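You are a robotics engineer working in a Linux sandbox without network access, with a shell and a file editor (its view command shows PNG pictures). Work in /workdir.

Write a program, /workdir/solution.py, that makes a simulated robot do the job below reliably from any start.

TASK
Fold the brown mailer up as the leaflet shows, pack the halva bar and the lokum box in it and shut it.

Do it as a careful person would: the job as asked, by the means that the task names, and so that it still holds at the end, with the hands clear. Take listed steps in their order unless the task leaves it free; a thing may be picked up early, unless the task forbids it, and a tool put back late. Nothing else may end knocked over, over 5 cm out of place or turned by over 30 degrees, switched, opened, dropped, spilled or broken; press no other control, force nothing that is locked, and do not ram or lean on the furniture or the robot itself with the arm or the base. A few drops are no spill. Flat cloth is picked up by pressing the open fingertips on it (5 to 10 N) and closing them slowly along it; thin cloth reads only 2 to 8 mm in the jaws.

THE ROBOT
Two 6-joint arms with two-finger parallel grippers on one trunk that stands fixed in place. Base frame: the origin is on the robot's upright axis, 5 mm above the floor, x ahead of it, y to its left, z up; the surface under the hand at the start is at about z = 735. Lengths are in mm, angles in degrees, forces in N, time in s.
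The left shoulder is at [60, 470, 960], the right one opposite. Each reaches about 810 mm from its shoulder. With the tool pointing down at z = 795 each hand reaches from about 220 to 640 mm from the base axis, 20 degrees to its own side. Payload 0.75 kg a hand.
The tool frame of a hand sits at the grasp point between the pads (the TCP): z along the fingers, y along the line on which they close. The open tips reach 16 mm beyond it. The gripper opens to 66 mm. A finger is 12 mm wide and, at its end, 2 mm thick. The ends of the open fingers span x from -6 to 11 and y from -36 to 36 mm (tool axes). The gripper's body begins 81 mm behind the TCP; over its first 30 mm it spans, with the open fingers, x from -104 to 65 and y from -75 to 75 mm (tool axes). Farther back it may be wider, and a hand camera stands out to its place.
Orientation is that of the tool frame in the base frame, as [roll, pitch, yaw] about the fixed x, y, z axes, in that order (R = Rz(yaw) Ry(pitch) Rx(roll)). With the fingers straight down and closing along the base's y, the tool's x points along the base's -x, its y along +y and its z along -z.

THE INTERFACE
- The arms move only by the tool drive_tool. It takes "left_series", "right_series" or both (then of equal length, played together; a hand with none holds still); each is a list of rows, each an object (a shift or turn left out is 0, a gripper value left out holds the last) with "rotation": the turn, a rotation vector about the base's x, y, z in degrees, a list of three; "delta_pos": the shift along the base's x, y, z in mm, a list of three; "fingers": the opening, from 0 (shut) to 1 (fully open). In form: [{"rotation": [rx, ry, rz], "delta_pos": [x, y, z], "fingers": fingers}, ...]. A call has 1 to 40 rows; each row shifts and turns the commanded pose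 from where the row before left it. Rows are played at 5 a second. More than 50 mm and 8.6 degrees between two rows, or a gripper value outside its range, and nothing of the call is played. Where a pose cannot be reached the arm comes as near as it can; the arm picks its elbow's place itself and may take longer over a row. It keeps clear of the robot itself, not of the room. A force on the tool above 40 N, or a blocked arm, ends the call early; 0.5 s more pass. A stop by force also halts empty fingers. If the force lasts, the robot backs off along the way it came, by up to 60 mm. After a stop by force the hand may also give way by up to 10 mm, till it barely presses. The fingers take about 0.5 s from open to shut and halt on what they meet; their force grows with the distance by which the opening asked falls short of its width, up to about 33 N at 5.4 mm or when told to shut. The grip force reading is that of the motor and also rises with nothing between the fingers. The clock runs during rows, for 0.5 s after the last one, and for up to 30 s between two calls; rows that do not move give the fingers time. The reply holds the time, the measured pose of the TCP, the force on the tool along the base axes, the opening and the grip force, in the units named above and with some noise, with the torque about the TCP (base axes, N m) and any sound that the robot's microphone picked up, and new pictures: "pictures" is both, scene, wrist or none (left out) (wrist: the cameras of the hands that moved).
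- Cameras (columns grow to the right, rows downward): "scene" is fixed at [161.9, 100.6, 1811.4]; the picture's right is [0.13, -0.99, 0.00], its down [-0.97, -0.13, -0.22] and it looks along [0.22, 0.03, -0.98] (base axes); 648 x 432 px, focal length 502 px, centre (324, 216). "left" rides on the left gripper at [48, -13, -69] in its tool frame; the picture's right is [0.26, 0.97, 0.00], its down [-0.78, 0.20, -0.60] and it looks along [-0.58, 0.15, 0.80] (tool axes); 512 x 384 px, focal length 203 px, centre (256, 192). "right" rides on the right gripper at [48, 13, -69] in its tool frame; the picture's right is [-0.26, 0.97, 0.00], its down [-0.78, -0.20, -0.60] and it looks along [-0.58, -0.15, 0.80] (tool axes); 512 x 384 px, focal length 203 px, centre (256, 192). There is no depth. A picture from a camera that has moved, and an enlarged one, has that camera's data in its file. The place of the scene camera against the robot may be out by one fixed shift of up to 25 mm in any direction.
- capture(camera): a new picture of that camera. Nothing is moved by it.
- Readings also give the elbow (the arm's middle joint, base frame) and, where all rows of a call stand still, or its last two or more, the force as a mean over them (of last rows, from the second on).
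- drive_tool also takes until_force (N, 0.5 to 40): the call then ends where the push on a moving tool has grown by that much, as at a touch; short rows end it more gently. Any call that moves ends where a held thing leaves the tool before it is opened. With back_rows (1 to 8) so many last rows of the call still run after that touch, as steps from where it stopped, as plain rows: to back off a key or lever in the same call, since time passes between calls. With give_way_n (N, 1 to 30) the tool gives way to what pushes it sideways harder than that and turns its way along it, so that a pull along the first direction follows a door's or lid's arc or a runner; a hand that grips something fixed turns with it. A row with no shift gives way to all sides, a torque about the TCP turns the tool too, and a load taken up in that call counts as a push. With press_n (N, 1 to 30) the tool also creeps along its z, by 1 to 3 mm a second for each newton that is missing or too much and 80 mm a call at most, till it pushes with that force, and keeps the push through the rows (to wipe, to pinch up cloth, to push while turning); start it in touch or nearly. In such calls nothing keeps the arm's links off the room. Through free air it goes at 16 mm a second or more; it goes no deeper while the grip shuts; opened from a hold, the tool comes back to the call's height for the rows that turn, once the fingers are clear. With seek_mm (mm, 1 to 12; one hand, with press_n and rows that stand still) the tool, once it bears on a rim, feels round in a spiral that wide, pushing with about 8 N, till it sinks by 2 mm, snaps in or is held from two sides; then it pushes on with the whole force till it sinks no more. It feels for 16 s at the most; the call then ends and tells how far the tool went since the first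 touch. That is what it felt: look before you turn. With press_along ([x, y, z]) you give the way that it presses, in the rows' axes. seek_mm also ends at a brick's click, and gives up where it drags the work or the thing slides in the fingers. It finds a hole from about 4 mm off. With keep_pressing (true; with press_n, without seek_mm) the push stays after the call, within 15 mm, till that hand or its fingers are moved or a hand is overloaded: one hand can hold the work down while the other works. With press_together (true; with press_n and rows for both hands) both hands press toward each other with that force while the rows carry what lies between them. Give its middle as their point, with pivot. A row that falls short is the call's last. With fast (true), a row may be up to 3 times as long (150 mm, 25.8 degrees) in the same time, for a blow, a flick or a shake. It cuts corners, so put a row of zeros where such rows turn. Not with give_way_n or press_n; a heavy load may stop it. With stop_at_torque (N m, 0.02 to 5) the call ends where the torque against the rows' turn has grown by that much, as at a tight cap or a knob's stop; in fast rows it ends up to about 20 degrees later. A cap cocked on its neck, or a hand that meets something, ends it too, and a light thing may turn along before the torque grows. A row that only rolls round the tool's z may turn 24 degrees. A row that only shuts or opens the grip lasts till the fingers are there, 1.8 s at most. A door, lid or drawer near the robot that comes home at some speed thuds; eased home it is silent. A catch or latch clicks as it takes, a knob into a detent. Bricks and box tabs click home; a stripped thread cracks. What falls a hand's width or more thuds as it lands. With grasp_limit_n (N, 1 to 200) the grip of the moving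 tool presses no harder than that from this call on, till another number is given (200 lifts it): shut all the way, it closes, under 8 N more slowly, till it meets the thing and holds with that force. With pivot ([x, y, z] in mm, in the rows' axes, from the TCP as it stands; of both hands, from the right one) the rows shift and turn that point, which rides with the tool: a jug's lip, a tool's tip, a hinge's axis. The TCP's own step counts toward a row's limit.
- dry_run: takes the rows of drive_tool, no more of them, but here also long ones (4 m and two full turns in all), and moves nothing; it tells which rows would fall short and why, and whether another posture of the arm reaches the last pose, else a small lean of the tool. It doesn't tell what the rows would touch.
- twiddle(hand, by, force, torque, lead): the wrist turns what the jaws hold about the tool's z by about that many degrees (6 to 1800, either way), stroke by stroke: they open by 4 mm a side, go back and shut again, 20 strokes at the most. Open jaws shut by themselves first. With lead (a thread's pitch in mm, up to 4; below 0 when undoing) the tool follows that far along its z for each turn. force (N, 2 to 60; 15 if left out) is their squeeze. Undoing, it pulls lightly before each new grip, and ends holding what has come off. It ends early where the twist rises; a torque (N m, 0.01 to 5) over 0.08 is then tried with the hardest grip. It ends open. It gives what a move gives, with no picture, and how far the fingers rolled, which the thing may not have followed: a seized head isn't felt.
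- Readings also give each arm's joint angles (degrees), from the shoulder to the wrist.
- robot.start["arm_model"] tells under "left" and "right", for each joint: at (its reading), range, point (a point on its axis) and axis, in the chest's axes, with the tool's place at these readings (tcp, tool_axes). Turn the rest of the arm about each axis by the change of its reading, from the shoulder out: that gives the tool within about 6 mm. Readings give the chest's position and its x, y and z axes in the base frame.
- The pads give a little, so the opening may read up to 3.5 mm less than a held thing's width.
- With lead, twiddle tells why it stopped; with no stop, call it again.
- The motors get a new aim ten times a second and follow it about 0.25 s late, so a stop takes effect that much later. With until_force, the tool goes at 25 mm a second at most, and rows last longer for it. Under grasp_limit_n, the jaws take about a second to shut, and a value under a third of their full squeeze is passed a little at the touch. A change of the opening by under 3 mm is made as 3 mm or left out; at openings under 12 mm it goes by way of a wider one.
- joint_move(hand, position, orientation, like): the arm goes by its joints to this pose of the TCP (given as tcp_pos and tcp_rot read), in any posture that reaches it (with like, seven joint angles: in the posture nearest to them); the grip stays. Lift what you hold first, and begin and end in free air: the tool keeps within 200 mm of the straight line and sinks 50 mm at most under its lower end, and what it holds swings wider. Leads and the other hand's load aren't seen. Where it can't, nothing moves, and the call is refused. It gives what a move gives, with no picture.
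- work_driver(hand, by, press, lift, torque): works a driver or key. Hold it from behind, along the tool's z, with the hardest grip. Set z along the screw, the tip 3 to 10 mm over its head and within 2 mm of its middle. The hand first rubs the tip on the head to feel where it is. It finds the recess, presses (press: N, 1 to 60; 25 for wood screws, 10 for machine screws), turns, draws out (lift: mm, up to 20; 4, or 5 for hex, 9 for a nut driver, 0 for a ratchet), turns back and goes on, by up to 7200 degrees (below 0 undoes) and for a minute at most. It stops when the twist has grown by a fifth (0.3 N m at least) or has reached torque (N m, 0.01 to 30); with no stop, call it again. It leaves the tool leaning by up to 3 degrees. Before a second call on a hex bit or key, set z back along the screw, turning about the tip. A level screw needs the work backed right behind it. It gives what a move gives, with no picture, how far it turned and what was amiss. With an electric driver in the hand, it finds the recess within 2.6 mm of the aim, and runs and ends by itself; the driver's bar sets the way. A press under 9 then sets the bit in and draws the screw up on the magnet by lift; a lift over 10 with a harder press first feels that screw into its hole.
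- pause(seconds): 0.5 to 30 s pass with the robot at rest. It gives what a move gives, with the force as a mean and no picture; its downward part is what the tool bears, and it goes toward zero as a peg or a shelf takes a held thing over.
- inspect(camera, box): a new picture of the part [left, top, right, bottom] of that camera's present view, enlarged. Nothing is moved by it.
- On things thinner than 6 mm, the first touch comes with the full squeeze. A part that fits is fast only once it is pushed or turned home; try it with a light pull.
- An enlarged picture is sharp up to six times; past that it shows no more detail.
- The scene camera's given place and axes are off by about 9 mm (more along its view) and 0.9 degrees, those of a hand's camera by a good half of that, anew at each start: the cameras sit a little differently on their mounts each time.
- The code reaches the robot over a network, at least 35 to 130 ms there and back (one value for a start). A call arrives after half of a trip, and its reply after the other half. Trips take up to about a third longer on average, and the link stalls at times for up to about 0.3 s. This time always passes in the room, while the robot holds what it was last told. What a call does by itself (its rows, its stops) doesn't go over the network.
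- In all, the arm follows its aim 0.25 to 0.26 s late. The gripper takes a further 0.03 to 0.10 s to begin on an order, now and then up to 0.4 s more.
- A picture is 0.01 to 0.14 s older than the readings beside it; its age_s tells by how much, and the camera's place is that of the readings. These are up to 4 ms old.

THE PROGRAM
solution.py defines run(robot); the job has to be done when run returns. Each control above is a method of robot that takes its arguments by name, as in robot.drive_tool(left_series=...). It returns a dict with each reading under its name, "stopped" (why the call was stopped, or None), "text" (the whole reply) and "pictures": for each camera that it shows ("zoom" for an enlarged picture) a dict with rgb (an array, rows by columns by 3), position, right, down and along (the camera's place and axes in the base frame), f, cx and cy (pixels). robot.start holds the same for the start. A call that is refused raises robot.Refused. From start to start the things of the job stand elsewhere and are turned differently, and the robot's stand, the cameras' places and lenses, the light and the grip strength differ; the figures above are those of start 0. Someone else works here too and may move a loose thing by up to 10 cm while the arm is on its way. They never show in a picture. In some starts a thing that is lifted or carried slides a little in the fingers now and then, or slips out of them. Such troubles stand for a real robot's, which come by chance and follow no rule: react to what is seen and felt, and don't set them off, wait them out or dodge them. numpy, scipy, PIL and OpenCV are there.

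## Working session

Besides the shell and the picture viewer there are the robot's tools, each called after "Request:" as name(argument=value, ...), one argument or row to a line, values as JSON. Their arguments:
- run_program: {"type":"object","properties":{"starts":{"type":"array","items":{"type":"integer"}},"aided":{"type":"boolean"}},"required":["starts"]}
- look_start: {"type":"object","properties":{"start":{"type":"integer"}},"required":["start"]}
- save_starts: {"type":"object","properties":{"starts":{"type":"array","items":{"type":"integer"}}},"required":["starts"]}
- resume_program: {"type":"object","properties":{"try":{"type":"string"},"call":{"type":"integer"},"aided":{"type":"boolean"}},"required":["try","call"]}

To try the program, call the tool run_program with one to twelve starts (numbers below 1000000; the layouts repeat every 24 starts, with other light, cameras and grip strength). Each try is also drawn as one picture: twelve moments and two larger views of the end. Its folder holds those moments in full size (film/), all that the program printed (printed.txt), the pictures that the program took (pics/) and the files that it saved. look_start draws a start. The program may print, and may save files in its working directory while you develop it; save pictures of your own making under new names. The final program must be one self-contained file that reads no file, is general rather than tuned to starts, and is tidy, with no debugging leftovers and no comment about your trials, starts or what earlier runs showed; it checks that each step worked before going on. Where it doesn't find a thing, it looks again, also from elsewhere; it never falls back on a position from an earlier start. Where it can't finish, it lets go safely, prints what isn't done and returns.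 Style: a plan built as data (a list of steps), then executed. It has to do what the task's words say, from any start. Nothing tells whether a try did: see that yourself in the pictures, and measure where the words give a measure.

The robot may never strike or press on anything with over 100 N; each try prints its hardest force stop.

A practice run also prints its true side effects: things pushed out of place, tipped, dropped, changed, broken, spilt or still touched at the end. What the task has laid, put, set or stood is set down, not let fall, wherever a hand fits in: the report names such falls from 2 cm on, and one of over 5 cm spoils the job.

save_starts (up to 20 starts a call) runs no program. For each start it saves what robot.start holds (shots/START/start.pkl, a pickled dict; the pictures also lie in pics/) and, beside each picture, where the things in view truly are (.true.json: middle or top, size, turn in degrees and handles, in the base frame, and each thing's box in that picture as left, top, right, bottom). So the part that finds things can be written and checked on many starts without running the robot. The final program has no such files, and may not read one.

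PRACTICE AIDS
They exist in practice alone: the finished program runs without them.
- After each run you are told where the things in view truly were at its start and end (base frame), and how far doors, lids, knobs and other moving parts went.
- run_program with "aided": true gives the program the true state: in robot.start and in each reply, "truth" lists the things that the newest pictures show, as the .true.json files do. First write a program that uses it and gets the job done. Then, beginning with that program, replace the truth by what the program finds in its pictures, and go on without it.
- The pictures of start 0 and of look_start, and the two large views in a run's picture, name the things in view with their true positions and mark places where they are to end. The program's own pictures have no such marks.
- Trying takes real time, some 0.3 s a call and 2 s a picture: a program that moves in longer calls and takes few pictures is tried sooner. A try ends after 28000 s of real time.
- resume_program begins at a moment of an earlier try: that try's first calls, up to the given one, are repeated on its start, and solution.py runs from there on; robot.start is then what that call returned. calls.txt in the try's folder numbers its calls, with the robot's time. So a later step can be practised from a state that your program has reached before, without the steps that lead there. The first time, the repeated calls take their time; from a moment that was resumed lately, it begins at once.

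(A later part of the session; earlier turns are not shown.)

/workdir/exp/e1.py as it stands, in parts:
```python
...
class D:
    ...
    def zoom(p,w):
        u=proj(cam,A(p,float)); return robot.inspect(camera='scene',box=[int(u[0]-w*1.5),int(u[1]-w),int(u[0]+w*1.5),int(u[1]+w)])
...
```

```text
truly, at the start (base frame, mm): brown mailer middle [313.0, 22.0, 733.0], turned -127.0 degrees; halva bar middle [425.0, 334.0, 740.0], turned -53.0 degrees; brown mailer inside top [316.0, 20.0, 734.0], turned -127.0 degrees; lokum box middle [284.0, -313.0, 741.0], turned -42.0 degrees; brown mailer left inner wall middle [432.0, 178.0, 733.0], turned to 0.0 degrees (shut 90.0, open 0.0); brown mailer left wall top middle [412.0, 152.0, 733.0], turned to 0.0 degrees (shut 90.0, open 0.0); brown mailer right lid wing middle [388.0, -173.0, 733.0], turned to 0.0 degrees (shut 90.0, open 0.0); brown mailer left outer wall middle [391.0, 125.0, 733.0], turned to -0.0 degrees (shut 90.0, open 0.0); brown mailer left front ear middle [316.0, 172.0, 733.0], turned to -0.0 degrees (shut 90.0, open 0.0); brown mailer right back ear middle [309.0, -127.0, 733.0], turned to 0.0 degrees (shut 90.0, open 0.0); brown mailer lid middle [454.0, -85.0, 733.0], turned to -0.0 degrees (shut 90.0, open 0.0); brown mailer left back ear middle [456.0, 65.0, 733.0], turned to 0.0 degrees (shut 90.0, open 0.0); brown mailer back wall middle [384.0, -32.0, 733.0], turned to -0.0 degrees (shut 90.0, open 0.0); brown mailer tuck flap middle [521.0, -136.0, 733.0], turned to -0.0 degrees (shut 90.0, open 0.0); brown mailer right outer wall middle [235.0, -80.0, 733.0], turned to -0.0 degrees (shut 90.0, open 0.0); brown mailer right wall top middle [214.0, -107.0, 733.0], turned to 0.0 degrees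 (shut 90.0, open 0.0)
truly, at the end (base frame, mm): brown mailer right wall top middle [360.0, -97.0, 794.0], turned to 82.5 degrees (shut 90.0, open 0.0); brown mailer left wall top middle [358.0, 94.0, 795.0], turned to 80.8 degrees (shut 90.0, open 0.0); brown mailer right outer wall middle [360.0, -100.0, 764.0], turned to 89.6 degrees (shut 90.0, open 0.0); brown mailer left outer wall middle [358.0, 97.0, 764.0], turned to 89.6 degrees (shut 90.0, open 0.0); brown mailer right inner wall middle [360.0, -93.0, 765.0], turned to 96.7 degrees (shut 90.0, open 0.0); brown mailer left inner wall middle [358.0, 90.0, 765.0], turned to 98.5 degrees (shut 90.0, open 0.0); brown mailer right lid wing middle [361.0, -88.0, 769.0], turned to 90.9 degrees (shut 90.0, open 0.0); brown mailer left lid wing middle [359.0, 84.0, 769.0], turned to 92.9 degrees (shut 90.0, open 0.0); brown mailer lid middle [360.0, -2.0, 792.0], turned to 91.4 degrees (shut 90.0, open 0.0); brown mailer front wall middle [300.0, -2.0, 763.0], turned to 89.3 degrees (shut 90.0, open 0.0); brown mailer tuck flap middle [303.0, -2.0, 762.0], turned to 88.1 degrees (shut 90.0, open 0.0); brown mailer back wall middle [418.0, -1.0, 764.0], turned to 90.9 degrees (shut 90.0, open 0.0)
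truly, parts that move: brown mailer left inner wall turns from 90 (shut) to 0 (open) degrees: 0 at the start, 0 to 109.1 on the way, 98.5 at the end; brown mailer left wall top turns from 90 (shut) to 0 (open) degrees: 0 at the start, 0 to 99.4 on the way, 80.8 at the end; brown mailer right lid wing turns from 90 (shut) to 0 (open) degrees: 0 at the start, 0 to 152.8 on the way, 90.9 at the end; brown mailer left outer wall turns from 90 (shut) to 0 (open) degrees: -0 at the start, -0 to 90.4 on the way, 89.6 at the end; brown mailer left front ear turns from 90 (shut) to 0 (open) degrees: -0 at the start, -18.8 to 149.2 on the way, 89.5 at the end; brown mailer right back ear turns from 90 (shut) to 0 (open) degrees: 0 at the start, -0.2 to 143.5 on the way, 89.5 at the end; brown mailer lid turns from 90 (shut) to 0 (open) degrees: -0 at the start, -2.1 to 91.4 on the way, 91.4 at the end; brown mailer left back ear turns from 90 (shut) to 0 (open) degrees: 0 at the start, -0.3 to 144.9 on the way, 89.5 at the end
pack the halva bar: stopped in row 12 (left hand): the held thing left the tool; the commanded pose is now the measured one
pack the halva bar: stopped in row 10 (left hand): the held thing left the tool; the commanded pose is now the measured one
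The mailer is folded, packed and shut.

start 165: the program ran to its end; ended at 954 s after 419 calls; force stops 0; side effects: none; picture: runs/106_start165/film.png
truly, at the start (base frame, mm): brown mailer middle [327.0, 76.0, 739.0], turned -120.0 degrees; halva bar middle [400.0, 407.0, 746.0], turned -70.0 degrees; brown mailer inside top [330.0, 74.0, 740.0], turned -120.0 degrees; lokum box middle [259.0, -242.0, 747.0], turned 91.0 degrees; brown mailer left front ear middle [312.0, 226.0, 739.0], turned to -0.0 degrees (shut 90.0, open 0.0); brown mailer left outer wall middle [392.0, 188.0, 739.0], turned to -0.0 degrees (shut 90.0, open 0.0); brown mailer right back ear middle [341.0, -73.0, 739.0], turned to 0.0 degrees (shut 90.0, open 0.0); brown mailer left wall top middle [409.0, 217.0, 739.0], turned to 0.0 degrees (shut 90.0, open 0.0); brown mailer left inner wall middle [426.0, 246.0, 739.0], turned to 0.0 degrees (shut 90.0, open 0.0); brown mailer right outer wall middle [261.0, -35.0, 739.0], turned to -0.0 degrees (shut 90.0, open 0.0); brown mailer right lid wing middle [425.0, -108.0, 739.0], turned to 0.0 degrees (shut 90.0, open 0.0); brown mailer right wall top middle [244.0, -64.0, 739.0], turned to 0.0 degrees (shut 90.0, open 0.0); brown mailer right inner wall middle [227.0, -93.0, 739.0], turned to 0.0 degrees (shut 90.0, open 0.0); brown mailer back wall middle [404.0, 31.0, 739.0], turned to -0.0 degrees (shut 90.0, open 0.0); brown mailer left back ear middle [464.0, 136.0, 739.0], turned to 0.0 degrees (shut 90.0, open 0.0); brown mailer front wall middle [250.0, 122.0, 739.0], turned to 0.0 degrees (shut 90.0, open 0.0)
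truly, at the end (base frame, mm): brown mailer middle [354.0, 0.0, 739.0], turned -90.0 degrees; brown mailer right wall top middle [355.0, -96.0, 800.0], turned to 87.4 degrees (shut 90.0, open 0.0); brown mailer left wall top middle [354.0, 95.0, 800.0], turned to 85.3 degrees (shut 90.0, open 0.0); brown mailer right outer wall middle [355.0, -99.0, 770.0], turned to 89.6 degrees (shut 90.0, open 0.0); brown mailer left outer wall middle [354.0, 98.0, 770.0], turned to 89.6 degrees (shut 90.0, open 0.0); brown mailer right front ear middle [322.0, -96.0, 768.0], turned to 89.5 degrees (shut 90.0, open 0.0); brown mailer left front ear middle [321.0, 95.0, 768.0], turned to 89.5 degrees (shut 90.0, open 0.0); brown mailer right inner wall middle [355.0, -92.0, 770.0], turned to 91.9 degrees (shut 90.0, open 0.0); brown mailer left inner wall middle [354.0, 91.0, 770.0], turned to 94.0 degrees (shut 90.0, open 0.0); brown mailer right lid wing middle [355.0, -87.0, 775.0], turned to 92.3 degrees (shut 90.0, open 0.0); brown mailer left lid wing middle [355.0, 86.0, 775.0], turned to 90.5 degrees (shut 90.0, open 0.0); brown mailer lid middle [355.0, 0.0, 797.0], turned to 91.3 degrees (shut 90.0, open 0.0); brown mailer front wall middle [295.0, -1.0, 769.0], turned to 89.3 degrees (shut 90.0, open 0.0); brown mailer tuck flap middle [298.0, -1.0, 768.0], turned to 88.2 degrees (shut 90.0, open 0.0); brown mailer back wall middle [413.0, 0.0, 769.0], turned to 91.0 degrees (shut 90.0, open 0.0); leaflet middle [746.0, 222.0, 870.0], turned -99.0 degrees
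truly, parts that move: brown mailer left front ear turns from 90 (shut) to 0 (open) degrees: -0 at the start, -19.8 to 147.8 on the way, 89.5 at the end; brown mailer left outer wall turns from 90 (shut) to 0 (open) degrees: -0 at the start, -0 to 90.4 on the way, 89.6 at the end; brown mailer right back ear turns from 90 (shut) to 0 (open) degrees: 0 at the start, 0 to 142.2 on the way, 89.5 at the end; brown mailer left wall top turns from 90 (shut) to 0 (open) degrees: 0 at the start, 0 to 99.2 on the way, 85.3 at the end; brown mailer left inner wall turns from 90 (shut) to 0 (open) degrees: 0 at the start, 0 to 109.2 on the way, 94 at the end; brown mailer right outer wall turns from 90 (shut) to 0 (open) degrees: -0 at the start, -0 to 90.4 on the way, 89.6 at the end; brown mailer right lid wing turns from 90 (shut) to 0 (open) degrees: 0 at the start, 0 to 155.2 on the way, 92.3 at the end; brown mailer right wall top turns from 90 (shut) to 0 (open) degrees: 0 at the start, -0.6 to 99.5 on the way, 87.4 at the end
The mailer is folded, packed and shut.

start 166: the program ran to its end; ended at 990 s after 420 calls; force stops 0; side effects: none; picture: runs/106_start166/film.png
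truly, at the start (base frame, mm): brown mailer middle [330.0, -123.0, 748.0], turned -112.0 degrees; halva bar middle [325.0, 365.0, 756.0], turned 23.0 degrees; brown mailer inside top [333.0, -124.0, 750.0], turned -112.0 degrees; lokum box middle [337.0, -503.0, 756.0], turned -94.0 degrees; brown mailer left front ear middle [294.0, 23.0, 748.0], turned to -0.0 degrees (shut 90.0, open 0.0); brown mailer left outer wall middle [378.0, -3.0, 748.0], turned to -0.0 degrees (shut 90.0, open 0.0); brown mailer left wall top middle [391.0, 28.0, 748.0], turned to 0.0 degrees (shut 90.0, open 0.0); brown mailer front wall middle [247.0, -89.0, 748.0], turned to 0.0 degrees (shut 90.0, open 0.0); brown mailer left inner wall middle [404.0, 59.0, 748.0], turned to 0.0 degrees (shut 90.0, open 0.0); brown mailer right lid wing middle [453.0, -292.0, 748.0], turned to 0.0 degrees (shut 90.0, open 0.0); brown mailer left back ear middle [457.0, -44.0, 748.0], turned to 0.0 degrees (shut 90.0, open 0.0); brown mailer right back ear middle [365.0, -268.0, 748.0], turned to 0.0 degrees (shut 90.0, open 0.0); brown mailer back wall middle [413.0, -157.0, 748.0], turned to -0.0 degrees (shut 90.0, open 0.0); brown mailer right inner wall middle [255.0, -304.0, 748.0], turned to 0.0 degrees (shut 90.0, open 0.0); brown mailer right front ear middle [202.0, -202.0, 748.0], turned to -0.0 degrees (shut 90.0, open 0.0); brown mailer right wall top middle [268.0, -274.0, 748.0], turned to 0.0 degrees (shut 90.0, open 0.0)
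truly, at the end (base frame, mm): brown mailer middle [373.0, 1.0, 748.0], turned -89.0 degrees; brown mailer right wall top middle [375.0, -95.0, 810.0], turned to 84.4 degrees (shut 90.0, open 0.0); brown mailer left wall top middle [371.0, 96.0, 810.0], turned to 83.9 degrees (shut 90.0, open 0.0); brown mailer right outer wall middle [375.0, -98.0, 779.0], turned to 89.6 degrees (shut 90.0, open 0.0); brown mailer left outer wall middle [371.0, 99.0, 779.0], turned to 89.6 degrees (shut 90.0, open 0.0); brown mailer left front ear middle [338.0, 95.0, 778.0], turned to 89.5 degrees (shut 90.0, open 0.0); brown mailer right inner wall middle [375.0, -91.0, 780.0], turned to 94.9 degrees (shut 90.0, open 0.0); brown mailer left inner wall middle [371.0, 92.0, 780.0], turned to 95.4 degrees (shut 90.0, open 0.0); brown mailer right lid wing middle [376.0, -85.0, 785.0], turned to 94.2 degrees (shut 90.0, open 0.0); brown mailer left lid wing middle [372.0, 86.0, 785.0], turned to 94.6 degrees (shut 90.0, open 0.0); brown mailer lid middle [374.0, 1.0, 807.0], turned to 91.5 degrees (shut 90.0, open 0.0); brown mailer front wall middle [314.0, -1.0, 779.0], turned to 89.3 degrees (shut 90.0, open 0.0); brown mailer tuck flap middle [317.0, -1.0, 778.0], turned to 88.1 degrees (shut 90.0, open 0.0); brown mailer back wall middle [432.0, 2.0, 779.0], turned to 90.8 degrees (shut 90.0, open 0.0); leaflet middle [742.0, -91.0, 880.0], turned -89.0 degrees
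truly, parts that move: brown mailer left front ear turns from 90 (shut) to 0 (open) degrees: -0 at the start, -21.3 to 146.4 on the way, 89.5 at the end; brown mailer left outer wall turns from 90 (shut) to 0 (open) degrees: -0 at the start, -0 to 90.4 on the way, 89.6 at the end; brown mailer left wall top turns from 90 (shut) to 0 (open) degrees: 0 at the start, 0 to 99.3 on the way, 83.9 at the end; brown mailer front wall turns from 90 (shut) to 0 (open) degrees: 0 at the start, 0 to 145.7 on the way, 89.3 at the end; brown mailer left inner wall turns from 90 (shut) to 0 (open) degrees: 0 at the start, 0 to 110.5 on the way, 95.4 at the end; brown mailer right lid wing turns from 90 (shut) to 0 (open) degrees: 0 at the start, 0 to 158.2 on the way, 94.2 at the end; brown mailer left back ear turns from 90 (shut) to 0 (open) degrees: 0 at the start, -0.1 to 145.3 on the way, 89.5 at the end; brown mailer right back ear turns from 90 (shut) to 0 (open) degrees: 0 at the start, -0.6 to 143.1 on the way, 89.5 at the end
The mailer is folded, packed and shut.

start 167: the program ran to its end; ended at 982 s after 443 calls; force stops 0; side effects: none; picture: runs/106_start167/film.png
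truly, at the start (base frame, mm): brown mailer middle [319.0, -162.0, 734.0], turned -121.0 degrees; halva bar middle [307.0, 216.0, 742.0], turned -138.0 degrees; brown mailer inside top [322.0, -164.0, 736.0], turned -121.0 degrees; lokum box middle [335.0, -533.0, 742.0], turned 95.0 degrees; brown mailer left front ear middle [307.0, -13.0, 734.0], turned to -0.0 degrees (shut 90.0, open 0.0); brown mailer left outer wall middle [386.0, -52.0, 734.0], turned to -0.0 degrees (shut 90.0, open 0.0); brown mailer left wall top middle [404.0, -24.0, 734.0], turned to 0.0 degrees (shut 90.0, open 0.0); brown mailer front wall middle [242.0, -116.0, 734.0], turned to 0.0 degrees (shut 90.0, open 0.0); brown mailer left inner wall middle [421.0, 5.0, 734.0], turned to 0.0 degrees (shut 90.0, open 0.0); brown mailer right back ear middle [331.0, -312.0, 734.0], turned to 0.0 degrees (shut 90.0, open 0.0); brown mailer right lid wing middle [414.0, -349.0, 734.0], turned to 0.0 degrees (shut 90.0, open 0.0); brown mailer right inner wall middle [216.0, -330.0, 734.0], turned to 0.0 degrees (shut 90.0, open 0.0); brown mailer right wall top middle [234.0, -301.0, 734.0], turned to 0.0 degrees (shut 90.0, open 0.0); brown mailer left back ear middle [457.0, -105.0, 734.0], turned to 0.0 degrees (shut 90.0, open 0.0); brown mailer right outer wall middle [251.0, -272.0, 734.0], turned to -0.0 degrees (shut 90.0, open 0.0); brown mailer back wall middle [395.0, -209.0, 734.0], turned to -0.0 degrees (shut 90.0, open 0.0)
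truly, at the end (base frame, mm): brown mailer middle [386.0, -5.0, 734.0], turned -89.0 degrees; brown mailer right wall top middle [388.0, -100.0, 796.0], turned to 82.8 degrees (shut 90.0, open 0.0); brown mailer left wall top middle [384.0, 91.0, 796.0], turned to 83.1 degrees (shut 90.0, open 0.0); brown mailer right outer wall middle [388.0, -103.0, 765.0], turned to 89.6 degrees (shut 90.0, open 0.0); brown mailer left front ear middle [351.0, 90.0, 764.0], turned to 89.5 degrees (shut 90.0, open 0.0); brown mailer left outer wall middle [384.0, 94.0, 765.0], turned to 89.6 degrees (shut 90.0, open 0.0); brown mailer right inner wall middle [388.0, -96.0, 766.0], turned to 96.5 degrees (shut 90.0, open 0.0); brown mailer right lid wing middle [388.0, -91.0, 770.0], turned to 92.1 degrees (shut 90.0, open 0.0); brown mailer left inner wall middle [384.0, 87.0, 766.0], turned to 96.2 degrees (shut 90.0, open 0.0); brown mailer left lid wing middle [385.0, 82.0, 770.0], turned to 92.2 degrees (shut 90.0, open 0.0); brown mailer lid middle [387.0, -5.0, 793.0], turned to 91.5 degrees (shut 90.0, open 0.0); brown mailer front wall middle [326.0, -6.0, 764.0], turned to 89.3 degrees (shut 90.0, open 0.0); brown mailer tuck flap middle [330.0, -6.0, 763.0], turned to 88.0 degrees (shut 90.0, open 0.0); brown mailer back wall middle [444.0, -3.0, 765.0], turned to 90.8 degrees (shut 90.0, open 0.0)
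truly, parts that move: brown mailer left front ear turns from 90 (shut) to 0 (open) degrees: -0 at the start, -19.7 to 146.3 on the way, 89.5 at the end; brown mailer left outer wall turns from 90 (shut) to 0 (open) degrees: -0 at the start, -0 to 90.4 on the way, 89.6 at the end; brown mailer left wall top turns from 90 (shut) to 0 (open) degrees: 0 at the start, 0 to 99.5 on the way, 83.1 at the end; brown mailer front wall turns from 90 (shut) to 0 (open) degrees: 0 at the start, 0 to 145 on the way, 89.3 at the end; brown mailer left inner wall turns from 90 (shut) to 0 (open) degrees: 0 at the start, 0 to 111 on the way, 96.2 at the end; brown mailer right back ear turns from 90 (shut) to 0 (open) degrees: 0 at the start, -0.1 to 147.2 on the way, 89.5 at the end; brown mailer right lid wing turns from 90 (shut) to 0 (open) degrees: 0 at the start, 0 to 154.9 on the way, 92.1 at the end; brown mailer right inner wall turns from 90 (shut) to 0 (open) degrees: 0 at the start, 0 to 108.4 on the way, 96.5 at the end
The mailer is folded, packed and shut.
```

```bash
cd /workdir && python3 - <<'E'
import glob,os
from PIL import Image,ImageDraw
W,H=240,160
M=Image.new('RGB',(W*6,H*6))
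for k,s in enumerate(range(156,168)):
    z=sorted(glob.glob(f'runs/106_start{s}/pics/*zoom.png'),key=lambda f:int(os.path.basename(f).split('_')[0]))
    for j,f in enumerate((z[-6],z[-5],z[-1])):
        im=Image.open(f).convert('RGB').resize((W,H),Image.LANCZOS); ImageDraw.Draw(im).text((3,3),f'{s} {os.path.basename(f)[:3]}',fill=(255,0,0))
        M.paste(im,((k%2*3+j)*W,k//2*H))
M.save('view/final_106.png')
E
cmp solution.py runs/106_start167/solution.py && echo "solution.py is the tested file"
```

```text
solution.py is the tested file
```

View /workdir/view/final_106.png

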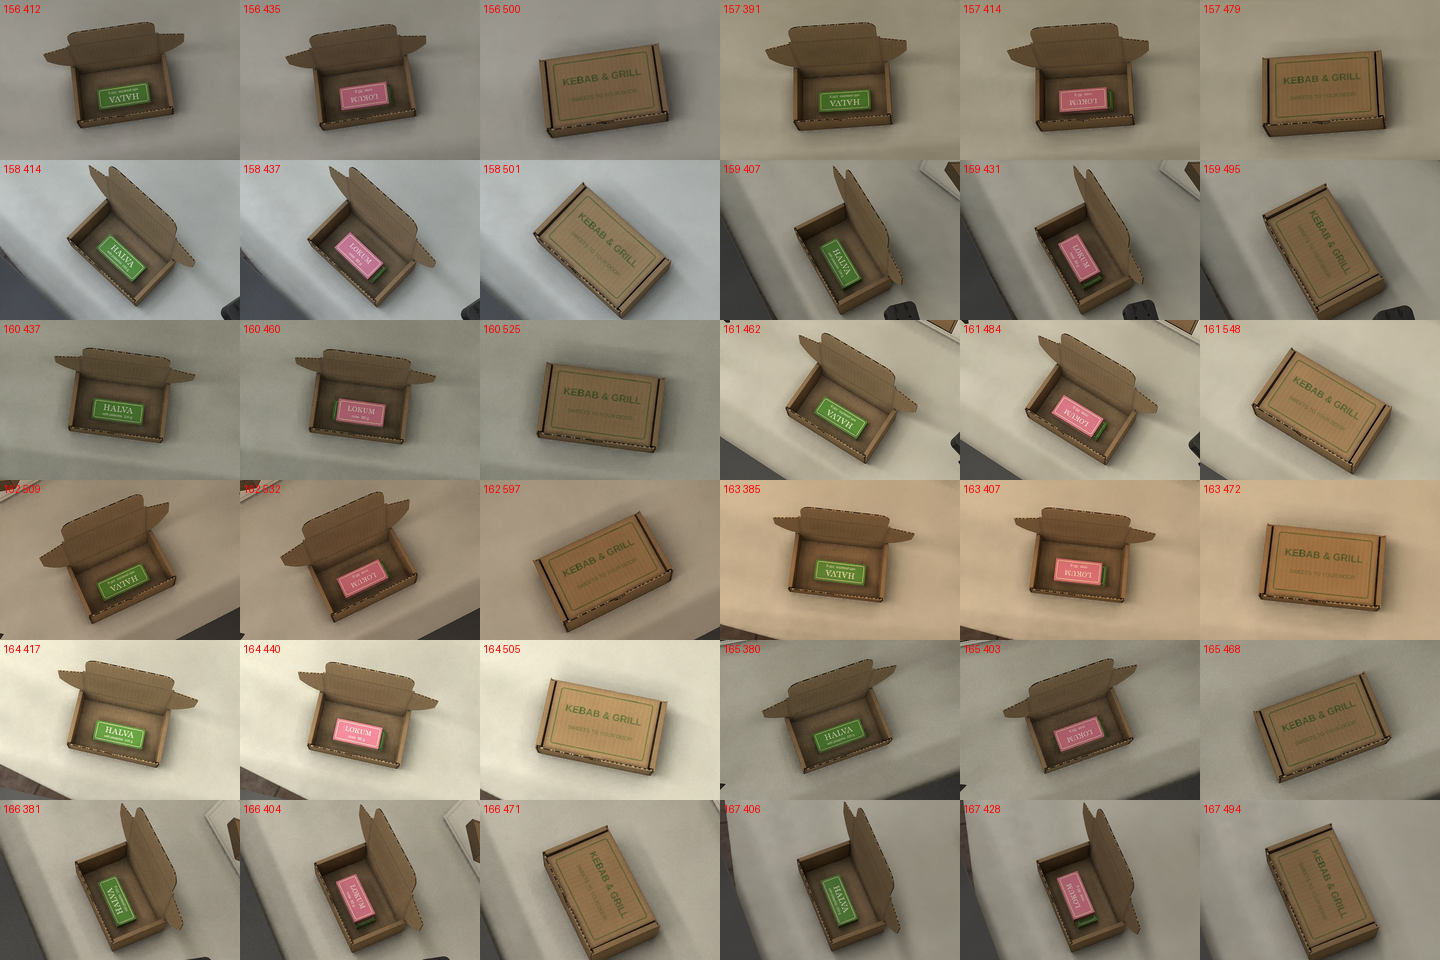

